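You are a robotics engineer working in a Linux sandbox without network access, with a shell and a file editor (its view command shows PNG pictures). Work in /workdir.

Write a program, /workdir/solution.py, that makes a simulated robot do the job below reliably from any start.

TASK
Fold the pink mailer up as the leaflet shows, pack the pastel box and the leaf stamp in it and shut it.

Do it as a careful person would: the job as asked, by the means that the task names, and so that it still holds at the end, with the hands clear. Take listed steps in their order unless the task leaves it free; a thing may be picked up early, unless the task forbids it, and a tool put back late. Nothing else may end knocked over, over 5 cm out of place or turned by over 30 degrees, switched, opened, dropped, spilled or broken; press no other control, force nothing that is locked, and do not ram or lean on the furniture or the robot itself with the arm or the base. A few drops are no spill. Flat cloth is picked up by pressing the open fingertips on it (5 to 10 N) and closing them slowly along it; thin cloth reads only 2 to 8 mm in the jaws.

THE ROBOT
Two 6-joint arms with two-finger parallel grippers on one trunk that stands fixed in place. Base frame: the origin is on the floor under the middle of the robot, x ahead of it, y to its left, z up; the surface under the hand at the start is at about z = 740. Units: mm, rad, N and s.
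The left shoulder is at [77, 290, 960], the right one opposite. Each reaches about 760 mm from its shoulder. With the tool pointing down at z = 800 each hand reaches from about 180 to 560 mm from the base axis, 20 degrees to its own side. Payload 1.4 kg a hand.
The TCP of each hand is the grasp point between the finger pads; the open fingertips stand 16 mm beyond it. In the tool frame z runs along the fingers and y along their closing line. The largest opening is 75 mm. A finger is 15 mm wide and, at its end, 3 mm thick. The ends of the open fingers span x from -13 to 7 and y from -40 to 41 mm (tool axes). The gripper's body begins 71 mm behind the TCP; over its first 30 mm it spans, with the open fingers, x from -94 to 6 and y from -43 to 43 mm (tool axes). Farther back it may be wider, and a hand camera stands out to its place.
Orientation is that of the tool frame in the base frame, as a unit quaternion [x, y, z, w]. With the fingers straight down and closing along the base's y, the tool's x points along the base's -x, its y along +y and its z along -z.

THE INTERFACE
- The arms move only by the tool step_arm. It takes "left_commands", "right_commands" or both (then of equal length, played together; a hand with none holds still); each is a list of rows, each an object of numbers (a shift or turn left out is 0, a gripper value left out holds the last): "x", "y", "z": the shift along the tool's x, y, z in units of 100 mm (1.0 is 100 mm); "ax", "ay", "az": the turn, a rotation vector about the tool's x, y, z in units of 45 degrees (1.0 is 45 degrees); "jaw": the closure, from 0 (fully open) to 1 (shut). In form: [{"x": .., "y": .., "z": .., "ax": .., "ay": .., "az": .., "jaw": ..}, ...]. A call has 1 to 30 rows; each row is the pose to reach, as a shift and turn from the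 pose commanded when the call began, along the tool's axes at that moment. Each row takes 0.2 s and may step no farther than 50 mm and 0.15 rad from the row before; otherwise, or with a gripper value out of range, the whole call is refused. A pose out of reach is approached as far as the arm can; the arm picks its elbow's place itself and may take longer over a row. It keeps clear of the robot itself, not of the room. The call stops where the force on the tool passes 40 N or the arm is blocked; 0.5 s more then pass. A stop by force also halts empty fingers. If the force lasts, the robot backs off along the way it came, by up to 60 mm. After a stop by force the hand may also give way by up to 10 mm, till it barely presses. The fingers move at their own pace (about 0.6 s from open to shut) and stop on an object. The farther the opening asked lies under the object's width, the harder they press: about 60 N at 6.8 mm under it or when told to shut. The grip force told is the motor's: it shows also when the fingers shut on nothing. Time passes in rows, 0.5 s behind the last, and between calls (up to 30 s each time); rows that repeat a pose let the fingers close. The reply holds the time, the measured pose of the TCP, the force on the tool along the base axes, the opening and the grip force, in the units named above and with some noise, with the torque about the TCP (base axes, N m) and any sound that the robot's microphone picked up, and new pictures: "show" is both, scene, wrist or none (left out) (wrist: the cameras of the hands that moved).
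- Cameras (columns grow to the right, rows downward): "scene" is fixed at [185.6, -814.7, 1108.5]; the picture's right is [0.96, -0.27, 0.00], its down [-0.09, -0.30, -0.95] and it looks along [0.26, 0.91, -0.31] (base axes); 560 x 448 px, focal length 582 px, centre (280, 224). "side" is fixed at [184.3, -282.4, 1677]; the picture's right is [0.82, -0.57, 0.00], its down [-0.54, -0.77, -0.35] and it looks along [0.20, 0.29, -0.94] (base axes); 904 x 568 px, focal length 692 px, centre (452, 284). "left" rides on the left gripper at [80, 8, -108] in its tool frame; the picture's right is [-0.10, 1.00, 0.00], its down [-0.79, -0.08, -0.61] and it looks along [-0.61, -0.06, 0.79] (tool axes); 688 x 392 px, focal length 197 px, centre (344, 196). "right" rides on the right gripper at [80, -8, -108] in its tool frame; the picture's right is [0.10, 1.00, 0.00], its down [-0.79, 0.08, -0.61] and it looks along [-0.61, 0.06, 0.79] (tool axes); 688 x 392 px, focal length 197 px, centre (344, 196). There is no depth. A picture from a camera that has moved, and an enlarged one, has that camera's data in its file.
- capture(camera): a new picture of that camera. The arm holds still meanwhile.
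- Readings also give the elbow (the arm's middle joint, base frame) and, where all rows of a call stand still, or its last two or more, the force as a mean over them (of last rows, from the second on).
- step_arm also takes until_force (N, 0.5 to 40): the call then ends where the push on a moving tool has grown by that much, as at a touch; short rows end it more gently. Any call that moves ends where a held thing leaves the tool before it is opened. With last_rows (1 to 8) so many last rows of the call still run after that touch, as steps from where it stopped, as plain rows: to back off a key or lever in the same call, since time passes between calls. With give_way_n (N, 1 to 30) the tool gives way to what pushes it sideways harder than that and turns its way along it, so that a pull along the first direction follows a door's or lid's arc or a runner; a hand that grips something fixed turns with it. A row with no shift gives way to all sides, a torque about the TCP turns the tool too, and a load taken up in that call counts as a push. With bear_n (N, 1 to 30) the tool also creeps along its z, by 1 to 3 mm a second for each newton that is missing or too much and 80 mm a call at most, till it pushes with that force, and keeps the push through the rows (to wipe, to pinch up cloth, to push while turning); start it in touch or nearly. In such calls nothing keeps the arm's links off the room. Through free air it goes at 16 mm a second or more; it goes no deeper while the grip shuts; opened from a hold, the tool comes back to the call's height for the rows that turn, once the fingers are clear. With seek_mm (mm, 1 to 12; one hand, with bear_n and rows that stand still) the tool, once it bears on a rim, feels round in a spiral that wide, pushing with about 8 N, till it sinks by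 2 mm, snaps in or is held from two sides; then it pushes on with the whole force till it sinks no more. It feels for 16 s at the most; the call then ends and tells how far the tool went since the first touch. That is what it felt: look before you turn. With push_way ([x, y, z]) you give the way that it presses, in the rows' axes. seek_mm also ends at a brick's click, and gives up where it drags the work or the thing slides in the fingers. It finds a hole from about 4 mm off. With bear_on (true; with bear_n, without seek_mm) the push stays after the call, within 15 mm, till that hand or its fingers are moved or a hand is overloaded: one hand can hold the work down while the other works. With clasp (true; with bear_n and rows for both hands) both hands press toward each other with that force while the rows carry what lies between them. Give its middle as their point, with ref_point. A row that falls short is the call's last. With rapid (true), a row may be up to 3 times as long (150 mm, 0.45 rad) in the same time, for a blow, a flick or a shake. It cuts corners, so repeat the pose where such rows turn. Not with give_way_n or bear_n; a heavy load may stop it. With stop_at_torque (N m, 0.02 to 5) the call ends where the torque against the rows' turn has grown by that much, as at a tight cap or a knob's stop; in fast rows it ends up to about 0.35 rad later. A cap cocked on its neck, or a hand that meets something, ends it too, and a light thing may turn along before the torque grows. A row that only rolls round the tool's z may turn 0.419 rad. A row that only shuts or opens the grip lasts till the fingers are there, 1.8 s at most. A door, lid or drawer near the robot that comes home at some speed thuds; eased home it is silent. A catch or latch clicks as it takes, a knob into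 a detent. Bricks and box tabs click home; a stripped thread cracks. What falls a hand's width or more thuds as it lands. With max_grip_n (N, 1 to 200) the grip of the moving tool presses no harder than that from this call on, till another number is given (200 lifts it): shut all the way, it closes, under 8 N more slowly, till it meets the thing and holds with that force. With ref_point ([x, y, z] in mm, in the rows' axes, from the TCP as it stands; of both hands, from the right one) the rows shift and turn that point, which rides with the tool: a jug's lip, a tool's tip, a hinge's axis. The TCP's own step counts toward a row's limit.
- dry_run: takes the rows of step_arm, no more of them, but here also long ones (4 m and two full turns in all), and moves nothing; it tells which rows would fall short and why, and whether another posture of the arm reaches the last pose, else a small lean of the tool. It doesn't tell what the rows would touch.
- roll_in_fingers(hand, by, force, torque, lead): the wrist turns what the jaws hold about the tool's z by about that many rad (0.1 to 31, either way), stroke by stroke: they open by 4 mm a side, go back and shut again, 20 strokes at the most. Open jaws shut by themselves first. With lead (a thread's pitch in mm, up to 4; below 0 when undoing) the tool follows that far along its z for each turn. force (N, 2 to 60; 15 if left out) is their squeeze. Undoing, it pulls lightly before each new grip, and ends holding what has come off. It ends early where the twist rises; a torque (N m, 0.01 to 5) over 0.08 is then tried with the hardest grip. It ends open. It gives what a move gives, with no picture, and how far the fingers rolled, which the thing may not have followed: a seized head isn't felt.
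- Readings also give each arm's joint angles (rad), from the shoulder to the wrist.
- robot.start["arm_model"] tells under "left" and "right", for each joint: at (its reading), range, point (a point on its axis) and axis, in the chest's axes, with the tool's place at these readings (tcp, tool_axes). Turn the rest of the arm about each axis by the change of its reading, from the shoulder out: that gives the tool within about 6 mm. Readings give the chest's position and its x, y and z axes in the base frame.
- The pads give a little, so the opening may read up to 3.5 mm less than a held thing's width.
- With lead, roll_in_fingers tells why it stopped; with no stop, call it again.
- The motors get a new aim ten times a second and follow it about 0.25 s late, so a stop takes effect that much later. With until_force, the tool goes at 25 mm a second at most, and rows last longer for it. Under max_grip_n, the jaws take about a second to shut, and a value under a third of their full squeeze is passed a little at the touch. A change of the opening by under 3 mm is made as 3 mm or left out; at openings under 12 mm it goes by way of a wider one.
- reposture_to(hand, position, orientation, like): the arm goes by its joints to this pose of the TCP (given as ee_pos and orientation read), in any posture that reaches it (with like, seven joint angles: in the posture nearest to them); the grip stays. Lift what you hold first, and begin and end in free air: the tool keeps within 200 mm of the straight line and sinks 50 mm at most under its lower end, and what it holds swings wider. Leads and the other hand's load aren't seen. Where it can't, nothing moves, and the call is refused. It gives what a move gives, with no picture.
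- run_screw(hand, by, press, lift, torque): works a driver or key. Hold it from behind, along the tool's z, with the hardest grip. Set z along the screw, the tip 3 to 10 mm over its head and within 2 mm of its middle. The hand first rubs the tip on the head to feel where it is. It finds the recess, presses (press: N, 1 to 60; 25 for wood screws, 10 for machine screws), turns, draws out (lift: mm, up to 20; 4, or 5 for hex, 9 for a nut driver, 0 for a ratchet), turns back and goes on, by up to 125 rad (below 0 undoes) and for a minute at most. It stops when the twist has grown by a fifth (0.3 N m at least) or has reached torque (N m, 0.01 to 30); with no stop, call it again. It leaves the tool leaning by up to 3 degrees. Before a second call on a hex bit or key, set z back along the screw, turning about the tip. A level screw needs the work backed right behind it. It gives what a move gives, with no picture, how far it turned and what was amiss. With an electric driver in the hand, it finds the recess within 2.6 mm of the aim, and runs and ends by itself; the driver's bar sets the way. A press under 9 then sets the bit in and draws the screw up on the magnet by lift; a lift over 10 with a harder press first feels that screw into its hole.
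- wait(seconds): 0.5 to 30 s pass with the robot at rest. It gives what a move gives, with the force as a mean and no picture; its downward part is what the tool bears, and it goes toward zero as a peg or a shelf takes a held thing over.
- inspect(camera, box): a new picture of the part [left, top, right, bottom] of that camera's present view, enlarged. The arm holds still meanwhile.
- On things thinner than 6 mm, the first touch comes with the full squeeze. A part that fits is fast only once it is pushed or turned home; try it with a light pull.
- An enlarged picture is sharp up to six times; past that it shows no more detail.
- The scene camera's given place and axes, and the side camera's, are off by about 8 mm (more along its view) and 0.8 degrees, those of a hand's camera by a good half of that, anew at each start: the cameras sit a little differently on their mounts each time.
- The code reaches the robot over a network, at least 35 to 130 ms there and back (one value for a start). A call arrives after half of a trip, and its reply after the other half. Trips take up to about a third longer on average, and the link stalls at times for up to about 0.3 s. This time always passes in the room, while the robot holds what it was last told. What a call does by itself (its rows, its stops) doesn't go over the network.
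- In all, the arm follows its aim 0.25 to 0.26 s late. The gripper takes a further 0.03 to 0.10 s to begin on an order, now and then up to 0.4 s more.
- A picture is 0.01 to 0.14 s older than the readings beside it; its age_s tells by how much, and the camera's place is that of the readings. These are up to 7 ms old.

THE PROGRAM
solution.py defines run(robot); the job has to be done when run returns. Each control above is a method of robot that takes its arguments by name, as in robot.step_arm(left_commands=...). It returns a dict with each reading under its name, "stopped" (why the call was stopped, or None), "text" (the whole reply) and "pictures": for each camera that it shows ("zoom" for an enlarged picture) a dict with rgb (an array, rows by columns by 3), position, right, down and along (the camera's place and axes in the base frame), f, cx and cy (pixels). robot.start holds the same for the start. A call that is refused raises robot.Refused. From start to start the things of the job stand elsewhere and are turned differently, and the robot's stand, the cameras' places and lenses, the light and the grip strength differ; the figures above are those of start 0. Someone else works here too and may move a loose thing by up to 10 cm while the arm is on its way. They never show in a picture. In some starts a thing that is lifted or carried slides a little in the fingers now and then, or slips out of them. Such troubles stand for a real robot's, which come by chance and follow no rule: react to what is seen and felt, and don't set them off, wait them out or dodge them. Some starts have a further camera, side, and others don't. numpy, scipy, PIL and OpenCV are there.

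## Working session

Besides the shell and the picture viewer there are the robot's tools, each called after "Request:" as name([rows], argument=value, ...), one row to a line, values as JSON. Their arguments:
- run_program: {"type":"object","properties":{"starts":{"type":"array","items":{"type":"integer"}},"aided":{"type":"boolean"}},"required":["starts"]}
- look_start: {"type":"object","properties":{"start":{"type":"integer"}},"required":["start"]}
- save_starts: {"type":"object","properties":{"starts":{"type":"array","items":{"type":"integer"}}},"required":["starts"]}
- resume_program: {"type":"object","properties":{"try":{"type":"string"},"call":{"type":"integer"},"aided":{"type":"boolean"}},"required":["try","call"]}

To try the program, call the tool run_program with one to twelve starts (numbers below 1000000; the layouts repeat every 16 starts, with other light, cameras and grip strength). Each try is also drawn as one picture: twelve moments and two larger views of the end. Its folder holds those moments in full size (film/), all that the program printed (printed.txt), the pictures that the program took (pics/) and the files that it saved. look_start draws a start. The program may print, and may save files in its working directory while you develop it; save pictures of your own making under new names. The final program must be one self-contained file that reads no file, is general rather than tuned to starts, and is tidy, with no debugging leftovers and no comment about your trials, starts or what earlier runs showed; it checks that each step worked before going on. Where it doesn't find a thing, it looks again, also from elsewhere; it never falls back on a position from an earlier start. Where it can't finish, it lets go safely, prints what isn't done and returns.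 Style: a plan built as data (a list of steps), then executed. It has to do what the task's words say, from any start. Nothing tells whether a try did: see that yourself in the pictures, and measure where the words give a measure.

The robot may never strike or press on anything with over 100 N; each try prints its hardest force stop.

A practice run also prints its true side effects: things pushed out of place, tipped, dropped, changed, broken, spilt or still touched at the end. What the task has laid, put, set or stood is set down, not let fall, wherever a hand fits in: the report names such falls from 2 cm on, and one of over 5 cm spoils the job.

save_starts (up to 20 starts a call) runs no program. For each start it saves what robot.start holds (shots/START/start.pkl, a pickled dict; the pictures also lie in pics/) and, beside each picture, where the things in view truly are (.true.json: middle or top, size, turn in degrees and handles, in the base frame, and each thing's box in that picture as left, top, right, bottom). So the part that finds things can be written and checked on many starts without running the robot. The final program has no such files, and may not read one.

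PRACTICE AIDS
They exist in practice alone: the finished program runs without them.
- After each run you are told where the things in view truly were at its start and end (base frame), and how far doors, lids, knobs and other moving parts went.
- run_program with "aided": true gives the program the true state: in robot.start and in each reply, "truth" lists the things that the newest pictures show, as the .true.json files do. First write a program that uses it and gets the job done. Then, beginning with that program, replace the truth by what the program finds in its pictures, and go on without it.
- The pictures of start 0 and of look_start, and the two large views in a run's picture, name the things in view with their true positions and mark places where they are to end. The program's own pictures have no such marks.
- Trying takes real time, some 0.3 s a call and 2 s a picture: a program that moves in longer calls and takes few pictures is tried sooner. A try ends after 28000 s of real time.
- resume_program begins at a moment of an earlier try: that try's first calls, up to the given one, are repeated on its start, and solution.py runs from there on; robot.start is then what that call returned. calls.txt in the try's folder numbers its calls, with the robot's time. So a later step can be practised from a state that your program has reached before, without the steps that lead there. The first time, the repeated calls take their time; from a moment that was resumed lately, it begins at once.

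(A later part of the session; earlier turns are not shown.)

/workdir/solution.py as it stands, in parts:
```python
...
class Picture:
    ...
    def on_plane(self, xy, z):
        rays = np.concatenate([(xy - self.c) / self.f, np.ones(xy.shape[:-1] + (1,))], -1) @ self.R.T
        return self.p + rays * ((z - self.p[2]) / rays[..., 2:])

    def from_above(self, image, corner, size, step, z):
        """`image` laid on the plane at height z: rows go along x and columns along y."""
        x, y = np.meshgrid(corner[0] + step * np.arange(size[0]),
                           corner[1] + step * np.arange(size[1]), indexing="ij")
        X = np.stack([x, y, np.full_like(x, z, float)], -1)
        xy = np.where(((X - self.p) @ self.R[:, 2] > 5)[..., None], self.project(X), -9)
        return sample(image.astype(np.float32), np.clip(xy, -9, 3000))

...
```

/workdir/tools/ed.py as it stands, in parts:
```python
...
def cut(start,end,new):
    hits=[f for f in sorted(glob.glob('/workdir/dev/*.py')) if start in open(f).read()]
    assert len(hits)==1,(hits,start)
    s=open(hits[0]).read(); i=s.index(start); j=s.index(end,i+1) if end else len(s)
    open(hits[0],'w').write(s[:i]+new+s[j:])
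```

```bash
cd /workdir && cmp solution.py old/final_098.py && echo same && wc -l solution.py && grep -n "on_plane" -r solution.py dev/ && sed -n 465,490p solution.py && cat build.py && cat tools/ed.py
```

```text
same
2044 solution.py
solution.py:477:    def on_plane(self, xy, z):
dev/c_pic.py:53:    def on_plane(self, xy, z):
        a, b = self.ab[..., 0], self.ab[..., 1]
        self.pink = (a > 0.2) & (a < 0.8) & (np.abs(b) < 0.14) & (self.light > 35)
        self.green = (a < -0.02) & (a > -0.3) & (b < -0.09) & (b > -0.35) & (self.light > 20)
        self.ground = self.pink | self.green
        self.near_card = cv2.dilate(self.pink.astype(np.float32), np.ones((7, 7))) * (self.light > 45)
        dip = cv2.morphologyEx(np.hypot(a, b), cv2.MORPH_BLACKHAT, np.ones((5, 5)))
        self.pale = cv2.GaussianBlur(np.clip(dip / 0.12 - 0.3, 0, 1.5) * self.near_card, (0, 0), 1.0)

    def project(self, X, p=None, R=None):
        Y = (X - (self.p if p is None else p)) @ (self.R if R is None else R)
        return self.c + self.f * Y[..., :2] / np.maximum(Y[..., 2:], 1)

    def on_plane(self, xy, z):
        rays = np.concatenate([(xy - self.c) / self.f, np.ones(xy.shape[:-1] + (1,))], -1) @ self.R.T
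        return self.p + rays * ((z - self.p[2]) / rays[..., 2:])

    def from_above(self, image, corner, size, step, z):
        """`image` laid on the plane at height z: rows go along x and columns along y."""
        x, y = np.meshgrid(corner[0] + step * np.arange(size[0]),
                           corner[1] + step * np.arange(size[1]), indexing="ij")
        X = np.stack([x, y, np.full_like(x, z, float)], -1)
        xy = np.where(((X - self.p) @ self.R[:, 2] > 5)[..., None], self.project(X), -9)
        return sample(image.astype(np.float32), np.clip(xy, -9, 3000))

    def rims(self, xy, normal, reach, card=True):
        """Along each normal, the offset (px) of the nearest step from pink card out to the green
#!/usr/bin/env python3
"""build.py final | build.py STOP [state.pkl|-] [extra.py]"""
import sys,glob,base64,zlib
src=''.join(open(f).read() for f in sorted(glob.glob('/workdir/dev/[a-y]_*.py')))
if sys.argv[1]!='final':
    blob=repr(base64.b64encode(zlib.compress(open(sys.argv[2],'rb').read())).decode()) if len(sys.argv)>2 and sys.argv[2]!='-' else 'None'
    src+=open('/workdir/dev/z_dev.py').read()+f'\nSTOP={sys.argv[1]}\nRESUME={blob}\n'+(open(sys.argv[3]).read() if len(sys.argv)>3 else '')
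open('/workdir/solution.py','w').write(src)
compile(src,'s','exec')
import glob
def rep(old,new,count=1):
    hits=[f for f in sorted(glob.glob('/workdir/dev/*.py'))+['/workdir/tools/dry.py'] if old in open(f).read()]
    assert len(hits)==1,(hits,old[:60])
    s=open(hits[0]).read(); assert count==0 or s.count(old)==count,(s.count(old),old[:60])
    open(hits[0],'w').write(s.replace(old,new))
def cut(start,end,new):
    hits=[f for f in sorted(glob.glob('/workdir/dev/*.py')) if start in open(f).read()]
    assert len(hits)==1,(hits,start)
    s=open(hits[0]).read(); i=s.index(start); j=s.index(end,i+1) if end else len(s)
    open(hits[0],'w').write(s[:i]+new+s[j:])
```

```bash
cd /workdir && python3 - <<'E'
import sys; sys.path.insert(0,'tools')
from ed import *
cut("    def on_plane(self, xy, z):","    def from_above(","")
E
./build.py final && awk 'length>120' solution.py; diff solution.py old/final_098.py; python3 -m pyflakes solution.py 2>&1 | head; grep -n "open(\|pickle\|truth\|imwrite\|\.save(" solution.py | head -20; ls runs | tail -3
```

```text
476a477,480
>     def on_plane(self, xy, z):
>         rays = np.concatenate([(xy - self.c) / self.f, np.ones(xy.shape[:-1] + (1,))], -1) @ self.R.T
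>         return self.p + rays * ((z - self.p[2]) / rays[..., 2:])
> 
python3.13: No module named pyflakes
1750:def is_open(job, name):
098_start269
098_start270
098_start271
```

Request:
run_program(starts=[272,273,274,275,276,277,278,279,280,281,282,283])

```text
start 272: the program ran to its end; ended at 1248 s after 533 calls; force stops 0; side effects: none; picture: runs/099_start272/film.png
truly, at the start (base frame, mm): pink mailer middle [389.0, -2.0, 741.0], turned -70.0 degrees; pastel box middle [403.0, 214.0, 749.0], turned 124.0 degrees; pink mailer inside top [392.0, 0.0, 743.0], turned -70.0 degrees; leaf stamp middle [378.0, -318.0, 749.0], turned -18.0 degrees; pink mailer right front ear middle [350.0, -130.0, 741.0], turned to -0.0 degrees (shut 90.0, open 0.0); pink mailer front wall middle [312.0, -30.0, 741.0], turned to 0.0 degrees (shut 90.0, open 0.0); pink mailer right outer wall middle [430.0, -113.0, 741.0], turned to -0.0 degrees (shut 90.0, open 0.0); pink mailer right wall top middle [441.0, -145.0, 741.0], turned to -0.0 degrees (shut 90.0, open 0.0); pink mailer right inner wall middle [453.0, -176.0, 741.0], turned to -0.0 degrees (shut 90.0, open 0.0); pink mailer right back ear middle [501.0, -75.0, 741.0], turned to 0.0 degrees (shut 90.0, open 0.0); pink mailer left front ear middle [276.0, 72.0, 741.0], turned to -0.0 degrees (shut 90.0, open 0.0); pink mailer back wall middle [466.0, 27.0, 741.0], turned to -0.0 degrees (shut 90.0, open 0.0); pink mailer left outer wall middle [348.0, 110.0, 741.0], turned to -0.0 degrees (shut 90.0, open 0.0); pink mailer left wall top middle [336.0, 142.0, 741.0], turned to 0.0 degrees (shut 90.0, open 0.0); pink mailer right lid wing middle [575.0, -39.0, 741.0], turned to 0.0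 degrees (shut 90.0, open 0.0); pink mailer left back ear middle [427.0, 127.0, 741.0], turned to 0.0 degrees (shut 90.0, open 0.0)
truly, at the end (base frame, mm): pink mailer middle [365.0, 9.0, 741.0], turned -87.0 degrees; pastel box middle [362.0, 20.0, 752.0], turned 93.0 degrees; pink mailer inside top [369.0, 9.0, 743.0], turned -87.0 degrees; leaf stamp middle [363.0, -3.0, 770.0], turned 93.0 degrees; pink mailer left wall top middle [360.0, 94.0, 802.0], turned to 92.9 degrees (shut 90.0, open 0.0); pink mailer right wall top middle [369.0, -76.0, 802.0], turned to 92.9 degrees (shut 90.0, open 0.0); pink mailer right front ear middle [340.0, -78.0, 771.0], turned to 89.4 degrees (shut 90.0, open 0.0); pink mailer right outer wall middle [369.0, -80.0, 772.0], turned to 89.6 degrees (shut 90.0, open 0.0); pink mailer left outer wall middle [360.0, 97.0, 772.0], turned to 89.6 degrees (shut 90.0, open 0.0); pink mailer left front ear middle [331.0, 92.0, 771.0], turned to 89.4 degrees (shut 90.0, open 0.0); pink mailer right inner wall middle [369.0, -73.0, 773.0], turned to 86.5 degrees (shut 90.0, open 0.0); pink mailer left inner wall middle [360.0, 90.0, 772.0], turned to 86.4 degrees (shut 90.0, open 0.0); pink mailer right lid wing middle [370.0, -67.0, 778.0], turned to 93.8 degrees (shut 90.0, open 0.0); pink mailer left lid wing middle [362.0, 84.0, 778.0], turned to 94.5 degrees (shut 90.0, open 0.0); pink mailer left back ear middle [389.0, 95.0, 770.0], turned to 89.5 degrees (shut 90.0, open 0.0); pink mailer right back ear middle [397.0, -75.0, 770.0], turned to 89.5 degrees (shut 90.0, open 0.0)
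truly, parts that move: pink mailer right front ear turns from 90 (shut) to 0 (open) degrees: -0 at the start, -27.3 to 157.4 on the way, 89.4 at the end; pink mailer front wall turns from 90 (shut) to 0 (open) degrees: 0 at the start, 0 to 148 on the way, 89.2 at the end; pink mailer right outer wall turns from 90 (shut) to 0 (open) degrees: -0 at the start, -0.2 to 90.4 on the way, 89.6 at the end; pink mailer right wall top turns from 90 (shut) to 0 (open) degrees: -0 at the start, -0 to 99.1 on the way, 92.9 at the end; pink mailer right inner wall turns from 90 (shut) to 0 (open) degrees: -0 at the start, -0.1 to 109.9 on the way, 86.5 at the end; pink mailer right back ear turns from 90 (shut) to 0 (open) degrees: 0 at the start, -27.7 to 153 on the way, 89.5 at the end; pink mailer left front ear turns from 90 (shut) to 0 (open) degrees: -0 at the start, -27.3 to 156.7 on the way, 89.4 at the end; pink mailer back wall turns from 90 (shut) to 0 (open) degrees: -0 at the start, -0.1 to 147.9 on the way, 91.2 at the end
make room: the leaf stamp is not in the fingers
The mailer is folded, packed and shut.

start 273: the program ran to its end; ended at 1227 s after 519 calls; force stops 0; side effects: none; picture: runs/099_start273/film.png
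truly, at the start (base frame, mm): pink mailer middle [324.0, -104.0, 741.0], turned -112.0 degrees; pastel box middle [292.0, 233.0, 749.0], turned -56.0 degrees; pink mailer inside top [327.0, -105.0, 743.0], turned -112.0 degrees; leaf stamp middle [366.0, -348.0, 749.0], turned -19.0 degrees; pink mailer left front ear middle [290.0, 27.0, 741.0], turned to -0.0 degrees (shut 90.0, open 0.0); pink mailer left outer wall middle [369.0, 6.0, 741.0], turned to -0.0 degrees (shut 90.0, open 0.0); pink mailer left wall top middle [382.0, 38.0, 741.0], turned to -0.0 degrees (shut 90.0, open 0.0); pink mailer right lid wing middle [436.0, -257.0, 741.0], turned to 0.0 degrees (shut 90.0, open 0.0); pink mailer right back ear middle [357.0, -234.0, 741.0], turned to 0.0 degrees (shut 90.0, open 0.0); pink mailer front wall middle [248.0, -72.0, 741.0], turned to 0.0 degrees (shut 90.0, open 0.0); pink mailer left inner wall middle [395.0, 68.0, 741.0], turned to -0.0 degrees (shut 90.0, open 0.0); pink mailer right inner wall middle [253.0, -275.0, 741.0], turned to -0.0 degrees (shut 90.0, open 0.0); pink mailer right wall top middle [265.0, -245.0, 741.0], turned to -0.0 degrees (shut 90.0, open 0.0); pink mailer right outer wall middle [278.0, -214.0, 741.0], turned to -0.0 degrees (shut 90.0, open 0.0); pink mailer left back ear middle [439.0, -35.0, 741.0], turned to 0.0 degrees (shut 90.0, open 0.0); pink mailer lid middle [474.0, -166.0, 741.0], turned to -0.0 degrees (shut 90.0, open 0.0)
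truly, at the end (base frame, mm): pink mailer middle [368.0, 1.0, 741.0], turned -90.0 degrees; pastel box middle [366.0, 10.0, 752.0], turned -90.0 degrees; pink mailer inside top [372.0, 1.0, 743.0], turned -90.0 degrees; leaf stamp middle [365.0, -9.0, 770.0], turned 90.0 degrees; pink mailer right wall top middle [368.0, -84.0, 802.0], turned to 93.9 degrees (shut 90.0, open 0.0); pink mailer left wall top middle [368.0, 86.0, 802.0], turned to 94.0 degrees (shut 90.0, open 0.0); pink mailer right outer wall middle [368.0, -87.0, 772.0], turned to 89.6 degrees (shut 90.0, open 0.0); pink mailer right front ear middle [339.0, -84.0, 771.0], turned to 89.4 degrees (shut 90.0, open 0.0); pink mailer left outer wall middle [368.0, 90.0, 772.0], turned to 89.6 degrees (shut 90.0, open 0.0); pink mailer left front ear middle [339.0, 86.0, 771.0], turned to 89.4 degrees (shut 90.0, open 0.0); pink mailer right inner wall middle [368.0, -80.0, 772.0], turned to 85.4 degrees (shut 90.0, open 0.0); pink mailer right lid wing middle [369.0, -74.0, 778.0], turned to 94.9 degrees (shut 90.0, open 0.0); pink mailer left inner wall middle [368.0, 83.0, 772.0], turned to 85.3 degrees (shut 90.0, open 0.0); pink mailer left lid wing middle [369.0, 77.0, 778.0], turned to 92.3 degrees (shut 90.0, open 0.0); pink mailer right back ear middle [396.0, -84.0, 770.0], turned to 89.5 degrees (shut 90.0, open 0.0); pink mailer left back ear middle [396.0, 86.0, 770.0], turned to 89.5 degrees (shut 90.0, open 0.0)
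truly, parts that move: pink mailer left front ear turns from 90 (shut) to 0 (open) degrees: -0 at the start, -27.9 to 157.6 on the way, 89.4 at the end; pink mailer left outer wall turns from 90 (shut) to 0 (open) degrees: -0 at the start, -0.2 to 90.4 on the way, 89.6 at the end; pink mailer left wall top turns from 90 (shut) to 0 (open) degrees: -0 at the start, -0 to 98.4 on the way, 94 at the end; pink mailer right lid wing turns from 90 (shut) to 0 (open) degrees: 0 at the start, -0.5 to 168.6 on the way, 94.9 at the end; pink mailer right back ear turns from 90 (shut) to 0 (open) degrees: 0 at the start, -29.8 to 154.8 on the way, 89.5 at the end; pink mailer front wall turns from 90 (shut) to 0 (open) degrees: 0 at the start, 0 to 148.7 on the way, 89.3 at the end; pink mailer left inner wall turns from 90 (shut) to 0 (open) degrees: -0 at the start, -0 to 110.2 on the way, 85.3 at the end; pink mailer right inner wall turns from 90 (shut) to 0 (open) degrees: -0 at the start, -0.3 to 109.7 on the way, 85.4 at the end
The mailer is folded, packed and shut.

start 274: the program ran to its end; ended at 1265 s after 524 calls; force stops 0; side effects: none; picture: runs/099_start274/film.png
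truly, at the start (base frame, mm): pink mailer middle [435.0, -46.0, 741.0], turned -65.0 degrees; pastel box middle [500.0, 301.0, 749.0], turned -116.0 degrees; pink mailer inside top [439.0, -45.0, 743.0], turned -65.0 degrees; leaf stamp middle [542.0, -297.0, 749.0], turned -4.0 degrees; yellow t-shirt middle [522.0, -573.0, 762.0], its own corners (two of the hem, then the upper outer ends) [[471.0, -580.0, 745.0], [490.0, -571.0, 742.0], [560.0, -630.0, 741.0], [438.0, -495.0, 741.0]], the middle of its top edge [570.0, -529.0, 742.0], 22% lying open; pink mailer right front ear middle [406.0, -178.0, 741.0], turned to -0.0 degrees (shut 90.0, open 0.0); pink mailer left inner wall middle [358.0, 123.0, 741.0], turned to -0.0 degrees (shut 90.0, open 0.0); pink mailer right inner wall middle [512.0, -215.0, 741.0], turned to -0.0 degrees (shut 90.0, open 0.0); pink mailer right wall top middle [499.0, -185.0, 741.0], turned to -0.0 degrees (shut 90.0, open 0.0)
truly, at the end (base frame, mm): pink mailer middle [360.0, -2.0, 741.0], turned -90.0 degrees; pastel box middle [357.0, 8.0, 752.0], turned -89.0 degrees; pink mailer inside top [364.0, -2.0, 743.0], turned -90.0 degrees; leaf stamp middle [357.0, -13.0, 770.0], turned 90.0 degrees; pink mailer left wall top middle [359.0, 83.0, 802.0], turned to 93.9 degrees (shut 90.0, open 0.0); pink mailer right wall top middle [360.0, -87.0, 802.0], turned to 93.5 degrees (shut 90.0, open 0.0); pink mailer left outer wall middle [359.0, 87.0, 772.0], turned to 89.6 degrees (shut 90.0, open 0.0); pink mailer left front ear middle [330.0, 83.0, 771.0], turned to 89.4 degrees (shut 90.0, open 0.0); pink mailer right outer wall middle [360.0, -91.0, 772.0], turned to 89.6 degrees (shut 90.0, open 0.0); pink mailer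 right front ear middle [331.0, -87.0, 771.0], turned to 89.4 degrees (shut 90.0, open 0.0); pink mailer left inner wall middle [359.0, 79.0, 772.0], turned to 85.4 degrees (shut 90.0, open 0.0); pink mailer left lid wing middle [361.0, 73.0, 778.0], turned to 95.7 degrees (shut 90.0, open 0.0); pink mailer right inner wall middle [360.0, -83.0, 772.0], turned to 85.8 degrees (shut 90.0, open 0.0); pink mailer right lid wing middle [362.0, -78.0, 778.0], turned to 93.4 degrees (shut 90.0, open 0.0); pink mailer left back ear middle [387.0, 83.0, 770.0], turned to 89.5 degrees (shut 90.0, open 0.0); pink mailer right back ear middle [389.0, -87.0, 770.0], turned to 89.5 degrees (shut 90.0, open 0.0)
truly, parts that move: pink mailer right front ear turns from 90 (shut) to 0 (open) degrees: -0 at the start, -27.8 to 156.9 on the way, 89.4 at the end; pink mailer left inner wall turns from 90 (shut) to 0 (open) degrees: -0 at the start, -0.1 to 110.9 on the way, 85.4 at the end; pink mailer right inner wall turns from 90 (shut) to 0 (open) degrees: -0 at the start, -0.1 to 109.5 on the way, 85.8 at the end; pink mailer right wall top turns from 90 (shut) to 0 (open) degrees: -0 at the start, -0.1 to 99.3 on the way, 93.5 at the end; pink mailer left wall top turns from 90 (shut) to 0 (open) degrees: -0 at the start, -0 to 99.1 on the way, 93.9 at the end; pink mailer front wall turns from 90 (shut) to 0 (open) degrees: 0 at the start, 0 to 148.6 on the way, 89.2 at the end; pink mailer right outer wall turns from 90 (shut) to 0 (open) degrees: -0 at the start, -0.2 to 90.4 on the way, 89.6 at the end; pink mailer left outer wall turns from 90 (shut) to 0 (open) degrees: -0 at the start, -0.2 to 90.4 on the way, 89.6 at the end
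The mailer is folded, packed and shut.

start 275: the program ran to its end; ended at 1221 s after 523 calls; force stops 0; side effects: none; picture: runs/099_start275/film.png
truly, at the start (base frame, mm): pink mailer middle [375.0, -65.0, 741.0], turned -95.0 degrees; pastel box middle [371.0, 290.0, 749.0], turned -29.0 degrees; pink mailer inside top [379.0, -66.0, 743.0], turned -95.0 degrees; leaf stamp middle [412.0, -328.0, 749.0], turned -77.0 degrees; pink mailer right front ear middle [286.0, -166.0, 741.0], turned to -0.0 degrees (shut 90.0, open 0.0); pink mailer right outer wall middle [365.0, -184.0, 741.0], turned to -0.0 degrees (shut 90.0, open 0.0); pink mailer right wall top middle [363.0, -218.0, 741.0], turned to -0.0 degrees (shut 90.0, open 0.0); pink mailer front wall middle [293.0, -59.0, 741.0], turned to 0.0 degrees (shut 90.0, open 0.0); pink mailer right inner wall middle [360.0, -251.0, 741.0], turned to -0.0 degrees (shut 90.0, open 0.0); pink mailer left front ear middle [303.0, 48.0, 741.0], turned to -0.0 degrees (shut 90.0, open 0.0); pink mailer right back ear middle [447.0, -179.0, 741.0], turned to 0.0 degrees (shut 90.0, open 0.0); pink mailer left wall top middle [387.0, 87.0, 741.0], turned to -0.0 degrees (shut 90.0, open 0.0); pink mailer left outer wall middle [384.0, 53.0, 741.0], turned to -0.0 degrees (shut 90.0, open 0.0); pink mailer back wall middle [457.0, -72.0, 741.0], turned to -0.0 degrees (shut 90.0, open 0.0); pink mailer left inner wall middle [389.0, 120.0, 741.0], turned to -0.0 degrees (shut 90.0, open 0.0); pink mailer right lid wing middle [529.0, -177.0, 741.0], turned to 0.0 degrees (shut 90.0, open 0.0)
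truly, at the end (base frame, mm): pink mailer middle [365.0, 0.0, 741.0], turned -90.0 degrees; pastel box middle [365.0, 12.0, 752.0], turned -89.0 degrees; pink mailer inside top [369.0, 0.0, 743.0], turned -90.0 degrees; leaf stamp middle [362.0, -13.0, 770.0], turned 89.0 degrees; pink mailer right wall top middle [366.0, -85.0, 802.0], turned to 93.5 degrees (shut 90.0, open 0.0); pink mailer left wall top middle [365.0, 85.0, 802.0], turned to 94.1 degrees (shut 90.0, open 0.0); pink mailer right outer wall middle [366.0, -89.0, 772.0], turned to 89.6 degrees (shut 90.0, open 0.0); pink mailer right front ear middle [337.0, -85.0, 771.0], turned to 89.4 degrees (shut 90.0, open 0.0); pink mailer left outer wall middle [365.0, 89.0, 772.0], turned to 89.6 degrees (shut 90.0, open 0.0); pink mailer left front ear middle [335.0, 85.0, 771.0], turned to 89.4 degrees (shut 90.0, open 0.0); pink mailer right inner wall middle [366.0, -81.0, 772.0], turned to 85.8 degrees (shut 90.0, open 0.0); pink mailer right lid wing middle [367.0, -76.0, 778.0], turned to 92.9 degrees (shut 90.0, open 0.0); pink mailer left inner wall middle [365.0, 81.0, 772.0], turned to 85.2 degrees (shut 90.0, open 0.0); pink mailer left lid wing middle [366.0, 75.0, 778.0], turned to 94.7 degrees (shut 90.0, open 0.0); pink mailer right back ear middle [394.0, -85.0, 770.0], turned to 89.5 degrees (shut 90.0, open 0.0); pink mailer left back ear middle [393.0, 85.0, 770.0], turned to 89.5 degrees (shut 90.0, open 0.0)
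truly, parts that move: pink mailer right front ear turns from 90 (shut) to 0 (open) degrees: -0 at the start, -27.8 to 155.8 on the way, 89.4 at the end; pink mailer right outer wall turns from 90 (shut) to 0 (open) degrees: -0 at the start, -0.2 to 90.4 on the way, 89.6 at the end; pink mailer right wall top turns from 90 (shut) to 0 (open) degrees: -0 at the start, -0 to 99.4 on the way, 93.5 at the end; pink mailer front wall turns from 90 (shut) to 0 (open) degrees: 0 at the start, 0 to 148.5 on the way, 89.3 at the end; pink mailer right inner wall turns from 90 (shut) to 0 (open) degrees: -0 at the start, -0.1 to 110.4 on the way, 85.8 at the end; pink mailer left front ear turns from 90 (shut) to 0 (open) degrees: -0 at the start, -27.8 to 157.2 on the way, 89.4 at the end; pink mailer right back ear turns from 90 (shut) to 0 (open) degrees: 0 at the start, -29.7 to 154.4 on the way, 89.5 at the end; pink mailer left wall top turns from 90 (shut) to 0 (open) degrees: -0 at the start, -0 to 98.9 on the way, 94.1 at the end
The mailer is folded, packed and shut.

start 276: the program ran to its end; ended at 1313 s after 533 calls; force stops 0; side effects: none; picture: runs/099_start276/film.png
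truly, at the start (base frame, mm): pink mailer middle [253.0, -47.0, 741.0], turned -113.0 degrees; pastel box middle [300.0, 261.0, 749.0], turned -157.0 degrees; pink mailer inside top [257.0, -49.0, 743.0], turned -113.0 degrees; leaf stamp middle [315.0, -364.0, 749.0], turned 52.0 degrees; pink mailer right back ear middle [285.0, -178.0, 741.0], turned to 0.0 degrees (shut 90.0, open 0.0); pink mailer right outer wall middle [206.0, -157.0, 741.0], turned to -0.0 degrees (shut 90.0, open 0.0); pink mailer right lid wing middle [363.0, -202.0, 741.0], turned to 0.0 degrees (shut 90.0, open 0.0); pink mailer back wall middle [329.0, -79.0, 741.0], turned to -0.0 degrees (shut 90.0, open 0.0); pink mailer right wall top middle [193.0, -188.0, 741.0], turned to -0.0 degrees (shut 90.0, open 0.0); pink mailer left outer wall middle [300.0, 62.0, 741.0], turned to -0.0 degrees (shut 90.0, open 0.0); pink mailer left front ear middle [221.0, 83.0, 741.0], turned to -0.0 degrees (shut 90.0, open 0.0); pink mailer left wall top middle [313.0, 93.0, 741.0], turned to -0.0 degrees (shut 90.0, open 0.0); pink mailer right inner wall middle [180.0, -218.0, 741.0], turned to -0.0 degrees (shut 90.0, open 0.0); pink mailer left inner wall middle [326.0, 124.0, 741.0], turned to -0.0 degrees (shut 90.0, open 0.0); pink mailer lid middle [402.0, -111.0, 741.0], turned to -0.0 degrees (shut 90.0, open 0.0); pink mailer left back ear middle [369.0, 20.0, 741.0], turned to 0.0 degrees (shut 90.0, open 0.0)
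truly, at the end (base frame, mm): pink mailer middle [371.0, -4.0, 741.0], turned -90.0 degrees; pastel box middle [370.0, 8.0, 752.0], turned -91.0 degrees; pink mailer inside top [375.0, -4.0, 743.0], turned -90.0 degrees; leaf stamp middle [367.0, -13.0, 770.0], turned 90.0 degrees; pink mailer left wall top middle [371.0, 81.0, 802.0], turned to 93.9 degrees (shut 90.0, open 0.0); pink mailer right wall top middle [372.0, -90.0, 802.0], turned to 93.3 degrees (shut 90.0, open 0.0); pink mailer right outer wall middle [372.0, -93.0, 772.0], turned to 89.6 degrees (shut 90.0, open 0.0); pink mailer left outer wall middle [371.0, 84.0, 772.0], turned to 89.6 degrees (shut 90.0, open 0.0); pink mailer left front ear middle [342.0, 81.0, 771.0], turned to 89.4 degrees (shut 90.0, open 0.0); pink mailer right inner wall middle [372.0, -86.0, 772.0], turned to 86.1 degrees (shut 90.0, open 0.0); pink mailer left inner wall middle [371.0, 77.0, 772.0], turned to 85.4 degrees (shut 90.0, open 0.0); pink mailer right lid wing middle [373.0, -80.0, 778.0], turned to 93.3 degrees (shut 90.0, open 0.0); pink mailer left lid wing middle [372.0, 70.0, 778.0], turned to 95.7 degrees (shut 90.0, open 0.0); pink mailer left back ear middle [399.0, 81.0, 770.0], turned to 89.5 degrees (shut 90.0, open 0.0); pink mailer right back ear middle [400.0, -89.0, 770.0], turned to 89.5 degrees (shut 90.0, open 0.0); pink mailer lid middle [372.0, -4.0, 800.0], turned to 91.3 degrees (shut 90.0, open 0.0)
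truly, parts that move: pink mailer right back ear turns from 90 (shut) to 0 (open) degrees: 0 at the start, -30 to 154 on the way, 89.5 at the end; pink mailer right outer wall turns from 90 (shut) to 0 (open) degrees: -0 at the start, -0.2 to 90.4 on the way, 89.6 at the end; pink mailer right lid wing turns from 90 (shut) to 0 (open) degrees: 0 at the start, 0 to 165.8 on the way, 93.3 at the end; pink mailer back wall turns from 90 (shut) to 0 (open) degrees: -0 at the start, -0.3 to 148.9 on the way, 91.2 at the end; pink mailer right wall top turns from 90 (shut) to 0 (open) degrees: -0 at the start, -0 to 99.4 on the way, 93.3 at the end; pink mailer left outer wall turns from 90 (shut) to 0 (open) degrees: -0 at the start, -0.2 to 90.4 on the way, 89.6 at the end; pink mailer left front ear turns from 90 (shut) to 0 (open) degrees: -0 at the start, -27.8 to 157.5 on the way, 89.4 at the end; pink mailer left wall top turns from 90 (shut) to 0 (open) degrees: -0 at the start, -0 to 99.2 on the way, 93.9 at the end
The mailer is folded, packed and shut.

start 277: the program ran to its end; ended at 1261 s after 527 calls; force stops 0; side effects: none; picture: runs/099_start277/film.png
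truly, at the start (base frame, mm): pink mailer middle [475.0, 0.0, 741.0], turned -54.0 degrees; pastel box middle [535.0, 397.0, 749.0], turned -69.0 degrees; pink mailer inside top [478.0, 2.0, 743.0], turned -54.0 degrees; leaf stamp middle [515.0, -195.0, 749.0], turned -39.0 degrees; yellow t-shirt middle [572.0, -473.0, 762.0], its own corners (two of the hem, then the upper outer ends) [[521.0, -480.0, 745.0], [540.0, -471.0, 742.0], [610.0, -530.0, 741.0], [488.0, -395.0, 741.0]], the middle of its top edge [620.0, -429.0, 742.0], 22% lying open
truly, at the end (base frame, mm): pink mailer middle [406.0, -5.0, 741.0], turned -91.0 degrees; pastel box middle [404.0, 2.0, 752.0], turned -91.0 degrees; pink mailer inside top [410.0, -5.0, 743.0], turned -91.0 degrees; leaf stamp middle [404.0, -16.0, 770.0], turned 88.0 degrees; pink mailer left wall top middle [407.0, 80.0, 802.0], turned to 94.4 degrees (shut 90.0, open 0.0); pink mailer right wall top middle [404.0, -90.0, 802.0], turned to 93.0 degrees (shut 90.0, open 0.0); pink mailer left outer wall middle [407.0, 83.0, 772.0], turned to 89.6 degrees (shut 90.0, open 0.0); pink mailer right outer wall middle [404.0, -94.0, 772.0], turned to 89.6 degrees (shut 90.0, open 0.0); pink mailer left front ear middle [378.0, 80.0, 771.0], turned to 89.4 degrees (shut 90.0, open 0.0); pink mailer right front ear middle [375.0, -90.0, 771.0], turned to 89.4 degrees (shut 90.0, open 0.0); pink mailer left inner wall middle [407.0, 76.0, 772.0], turned to 84.9 degrees (shut 90.0, open 0.0); pink mailer right inner wall middle [404.0, -87.0, 772.0], turned to 86.3 degrees (shut 90.0, open 0.0); pink mailer left lid wing middle [408.0, 70.0, 778.0], turned to 95.3 degrees (shut 90.0, open 0.0); pink mailer right lid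 wing middle [405.0, -81.0, 778.0], turned to 92.6 degrees (shut 90.0, open 0.0); pink mailer left back ear middle [435.0, 79.0, 770.0], turned to 89.5 degrees (shut 90.0, open 0.0); pink mailer right back ear middle [432.0, -91.0, 770.0], turned to 89.5 degrees (shut 90.0, open 0.0)
truly, parts that move: pink mailer left inner wall turns from 90 (shut) to 0 (open) degrees: -0 at the start, -0.1 to 110.1 on the way, 84.9 at the end; pink mailer left wall top turns from 90 (shut) to 0 (open) degrees: -0 at the start, -0 to 99.1 on the way, 94.4 at the end; pink mailer left outer wall turns from 90 (shut) to 0 (open) degrees: -0 at the start, -0.2 to 90.4 on the way, 89.6 at the end; pink mailer right front ear turns from 90 (shut) to 0 (open) degrees: -0 at the start, -30.9 to 155.2 on the way, 89.4 at the end; pink mailer left back ear turns from 90 (shut) to 0 (open) degrees: 0 at the start, -27.8 to 154 on the way, 89.5 at the end; pink mailer left front ear turns from 90 (shut) to 0 (open) degrees: -0 at the start, -30.9 to 158.6 on the way, 89.4 at the end; pink mailer left lid wing turns from 90 (shut) to 0 (open) degrees: 0 at the start, 0 to 172 on the way, 95.3 at the end; pink mailer front wall turns from 90 (shut) to 0 (open) degrees: 0 at the start, 0 to 149.4 on the way, 89.3 at the end
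The mailer is folded, packed and shut.

start 278: the program ran to its end; ended at 1281 s after 532 calls; force stops 0; side effects: none; picture: runs/099_start278/film.png
truly, at the start (base frame, mm): pink mailer middle [271.0, -161.0, 741.0], turned -129.0 degrees; pastel box middle [322.0, 187.0, 749.0], turned -80.0 degrees; pink mailer inside top [274.0, -164.0, 743.0], turned -129.0 degrees; leaf stamp middle [374.0, -430.0, 749.0], turned -163.0 degrees; pink mailer left front ear middle [274.0, -27.0, 741.0], turned to -0.0 degrees (shut 90.0, open 0.0); pink mailer left outer wall middle [345.0, -68.0, 741.0], turned to -0.0 degrees (shut 90.0, open 0.0); pink mailer front wall middle [207.0, -110.0, 741.0], turned to 0.0 degrees (shut 90.0, open 0.0); pink mailer left wall top middle [366.0, -42.0, 741.0], turned to -0.0 degrees (shut 90.0, open 0.0); pink mailer left inner wall middle [386.0, -16.0, 741.0], turned to -0.0 degrees (shut 90.0, open 0.0); yellow t-shirt middle [372.0, -673.0, 762.0], its own corners (two of the hem, then the upper outer ends) [[321.0, -680.0, 745.0], [340.0, -671.0, 742.0], [410.0, -730.0, 741.0], [288.0, -595.0, 741.0]], the middle of its top edge [420.0, -629.0, 742.0], 22% lying open; pink mailer left back ear middle [401.0, -127.0, 741.0], turned to 0.0 degrees (shut 90.0, open 0.0); pink mailer back wall middle [335.0, -212.0, 741.0], turned to -0.0 degrees (shut 90.0, open 0.0); pink mailer right front ear middle [141.0, -195.0, 741.0], turned to -0.0 degrees (shut 90.0, open 0.0); pink mailer right outer wall middle [196.0, -254.0, 741.0], turned to -0.0 degrees (shut 90.0, open 0.0); pink mailer left lid wing middle [460.0, -185.0, 741.0], turned to 0.0 degrees (shut 90.0, open 0.0); pink mailer right back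 ear middle [267.0, -296.0, 741.0], turned to 0.0 degrees (shut 90.0, open 0.0)
truly, at the end (base frame, mm): pink mailer middle [355.0, 4.0, 741.0], turned -88.0 degrees; pastel box middle [354.0, 12.0, 752.0], turned -88.0 degrees; pink mailer inside top [359.0, 4.0, 743.0], turned -88.0 degrees; leaf stamp middle [353.0, -10.0, 770.0], turned -89.0 degrees; pink mailer left wall top middle [352.0, 89.0, 802.0], turned to 94.1 degrees (shut 90.0, open 0.0); pink mailer right wall top middle [357.0, -81.0, 802.0], turned to 93.3 degrees (shut 90.0, open 0.0); pink mailer left outer wall middle [352.0, 93.0, 772.0], turned to 89.6 degrees (shut 90.0, open 0.0); pink mailer right outer wall middle [357.0, -84.0, 772.0], turned to 89.6 degrees (shut 90.0, open 0.0); pink mailer left front ear middle [323.0, 89.0, 771.0], turned to 89.4 degrees (shut 90.0, open 0.0); pink mailer right front ear middle [328.0, -82.0, 771.0], turned to 89.4 degrees (shut 90.0, open 0.0); pink mailer left inner wall middle [352.0, 86.0, 772.0], turned to 85.2 degrees (shut 90.0, open 0.0); pink mailer left lid wing middle [354.0, 81.0, 778.0], turned to 91.5 degrees (shut 90.0, open 0.0); pink mailer right inner wall middle [357.0, -77.0, 772.0], turned to 86.0 degrees (shut 90.0, open 0.0); pink mailer right lid wing middle [358.0, -71.0, 778.0], turned to 93.9 degrees (shut 90.0, open 0.0); pink mailer left back ear middle [380.0, 90.0, 770.0], turned to 89.5 degrees (shut 90.0, open 0.0); pink mailer right back ear middle [385.0, -80.0, 770.0], turned to 89.5 degrees (shut 90.0, open 0.0)
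truly, parts that move: pink mailer left front ear turns from 90 (shut) to 0 (open) degrees: -0 at the start, -27.8 to 156.2 on the way, 89.4 at the end; pink mailer left outer wall turns from 90 (shut) to 0 (open) degrees: -0 at the start, -0.2 to 90.4 on the way, 89.6 at the end; pink mailer front wall turns from 90 (shut) to 0 (open) degrees: 0 at the start, 0 to 148.5 on the way, 89.2 at the end; pink mailer left wall top turns from 90 (shut) to 0 (open) degrees: -0 at the start, -0 to 98.1 on the way, 94.1 at the end; pink mailer left inner wall turns from 90 (shut) to 0 (open) degrees: -0 at the start, -0.1 to 108.3 on the way, 85.2 at the end; pink mailer left back ear turns from 90 (shut) to 0 (open) degrees: 0 at the start, -27.8 to 153.2 on the way, 89.5 at the end; pink mailer back wall turns from 90 (shut) to 0 (open) degrees: -0 at the start, -0.1 to 148.3 on the way, 91.2 at the end; pink mailer right front ear turns from 90 (shut) to 0 (open) degrees: -0 at the start, -27.8 to 156.7 on the way, 89.4 at the end
The mailer is folded, packed and shut.

start 279: the program ran to its end; ended at 1219 s after 511 calls; force stops 0; side effects: none; picture: runs/099_start279/film.png
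truly, at the start (base frame, mm): pink mailer middle [358.0, -120.0, 741.0], turned -117.0 degrees; pastel box middle [412.0, 232.0, 749.0], turned 66.0 degrees; pink mailer inside top [362.0, -122.0, 743.0], turned -117.0 degrees; leaf stamp middle [380.0, -402.0, 749.0], turned -27.0 degrees; pink mailer left front ear middle [336.0, 13.0, 741.0], turned to -0.0 degrees (shut 90.0, open 0.0); pink mailer front wall middle [286.0, -82.0, 741.0], turned to 0.0 degrees (shut 90.0, open 0.0); pink mailer left outer wall middle [413.0, -14.0, 741.0], turned to -0.0 degrees (shut 90.0, open 0.0); pink mailer left wall top middle [428.0, 16.0, 741.0], turned to -0.0 degrees (shut 90.0, open 0.0); pink mailer left inner wall middle [444.0, 45.0, 741.0], turned to -0.0 degrees (shut 90.0, open 0.0); pink mailer right outer wall middle [303.0, -225.0, 741.0], turned to -0.0 degrees (shut 90.0, open 0.0); pink mailer right wall top middle [288.0, -255.0, 741.0], turned to -0.0 degrees (shut 90.0, open 0.0); pink mailer right inner wall middle [272.0, -285.0, 741.0], turned to -0.0 degrees (shut 90.0, open 0.0); pink mailer right back ear middle [380.0, -252.0, 741.0], turned to 0.0 degrees (shut 90.0, open 0.0); pink mailer right front ear middle [237.0, -178.0, 741.0], turned to -0.0 degrees (shut 90.0, open 0.0); pink mailer left back ear middle [479.0, -62.0, 741.0], turned to 0.0 degrees (shut 90.0, open 0.0); pink mailer back wall middle [431.0, -158.0, 741.0], turned to -0.0 degrees (shut 90.0, open 0.0)
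truly, at the end (base frame, mm): pink mailer middle [368.0, -8.0, 741.0], turned -90.0 degrees; pastel box middle [366.0, 4.0, 752.0], turned 90.0 degrees; pink mailer inside top [372.0, -8.0, 743.0], turned -90.0 degrees; leaf stamp middle [365.0, -14.0, 770.0], turned 90.0 degrees; pink mailer right wall top middle [369.0, -93.0, 802.0], turned to 93.5 degrees (shut 90.0, open 0.0); pink mailer left wall top middle [368.0, 77.0, 802.0], turned to 92.5 degrees (shut 90.0, open 0.0); pink mailer right front ear middle [339.0, -93.0, 771.0], turned to 89.4 degrees (shut 90.0, open 0.0); pink mailer right outer wall middle [369.0, -97.0, 772.0], turned to 89.6 degrees (shut 90.0, open 0.0); pink mailer left outer wall middle [368.0, 80.0, 772.0], turned to 89.6 degrees (shut 90.0, open 0.0); pink mailer left front ear middle [339.0, 77.0, 771.0], turned to 89.4 degrees (shut 90.0, open 0.0); pink mailer right inner wall middle [369.0, -90.0, 772.0], turned to 85.8 degrees (shut 90.0, open 0.0); pink mailer right lid wing middle [370.0, -84.0, 778.0], turned to 93.1 degrees (shut 90.0, open 0.0); pink mailer left inner wall middle [368.0, 73.0, 773.0], turned to 86.8 degrees (shut 90.0, open 0.0); pink mailer left lid wing middle [369.0, 68.0, 778.0], turned to 93.3 degrees (shut 90.0, open 0.0); pink mailer left back ear middle [396.0, 77.0, 770.0], turned to 89.5 degrees (shut 90.0, open 0.0); pink mailer right back ear middle [397.0, -93.0, 770.0], turned to 89.5 degrees (shut 90.0, open 0.0)
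truly, parts that move: pink mailer left front ear turns from 90 (shut) to 0 (open) degrees: -0 at the start, -27.8 to 155.9 on the way, 89.4 at the end; pink mailer front wall turns from 90 (shut) to 0 (open) degrees: 0 at the start, 0 to 148.6 on the way, 89.2 at the end; pink mailer left outer wall turns from 90 (shut) to 0 (open) degrees: -0 at the start, -0.2 to 90.4 on the way, 89.6 at the end; pink mailer left wall top turns from 90 (shut) to 0 (open) degrees: -0 at the start, -0 to 99.1 on the way, 92.5 at the end; pink mailer left inner wall turns from 90 (shut) to 0 (open) degrees: -0 at the start, -0.1 to 109.9 on the way, 86.8 at the end; pink mailer right outer wall turns from 90 (shut) to 0 (open) degrees: -0 at the start, -0.2 to 90.4 on the way, 89.6 at the end; pink mailer right wall top turns from 90 (shut) to 0 (open) degrees: -0 at the start, -0 to 99.2 on the way, 93.5 at the end; pink mailer right inner wall turns from 90 (shut) to 0 (open) degrees: -0 at the start, -0.1 to 108.7 on the way, 85.8 at the end
The mailer is folded, packed and shut.

start 280: the program ran to its end; ended at 1257 s after 512 calls; force stops 0; side effects: none; picture: runs/099_start280/film.png
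truly, at the start (base frame, mm): pink mailer middle [404.0, -44.0, 741.0], turned -95.0 degrees; pastel box middle [470.0, 231.0, 749.0], turned 173.0 degrees; pink mailer inside top [408.0, -45.0, 743.0], turned -95.0 degrees; leaf stamp middle [451.0, -342.0, 749.0], turned 173.0 degrees; pink mailer right inner wall middle [389.0, -229.0, 741.0], turned to -0.0 degrees (shut 90.0, open 0.0); pink mailer right wall top middle [392.0, -197.0, 741.0], turned to -0.0 degrees (shut 90.0, open 0.0); pink mailer right front ear middle [315.0, -145.0, 741.0], turned to -0.0 degrees (shut 90.0, open 0.0); pink mailer left front ear middle [333.0, 69.0, 741.0], turned to -0.0 degrees (shut 90.0, open 0.0); pink mailer right outer wall middle [395.0, -163.0, 741.0], turned to -0.0 degrees (shut 90.0, open 0.0); pink mailer front wall middle [323.0, -38.0, 741.0], turned to 0.0 degrees (shut 90.0, open 0.0); pink mailer left outer wall middle [414.0, 74.0, 741.0], turned to -0.0 degrees (shut 90.0, open 0.0); pink mailer left wall top middle [417.0, 108.0, 741.0], turned to -0.0 degrees (shut 90.0, open 0.0); pink mailer right back ear middle [476.0, -158.0, 741.0], turned to 0.0 degrees (shut 90.0, open 0.0); pink mailer left inner wall middle [419.0, 141.0, 741.0], turned to -0.0 degrees (shut 90.0, open 0.0); pink mailer back wall middle [486.0, -51.0, 741.0], turned to -0.0 degrees (shut 90.0, open 0.0); pink mailer left back ear middle [493.0, 56.0, 741.0], turned to 0.0 degrees (shut 90.0, open 0.0)
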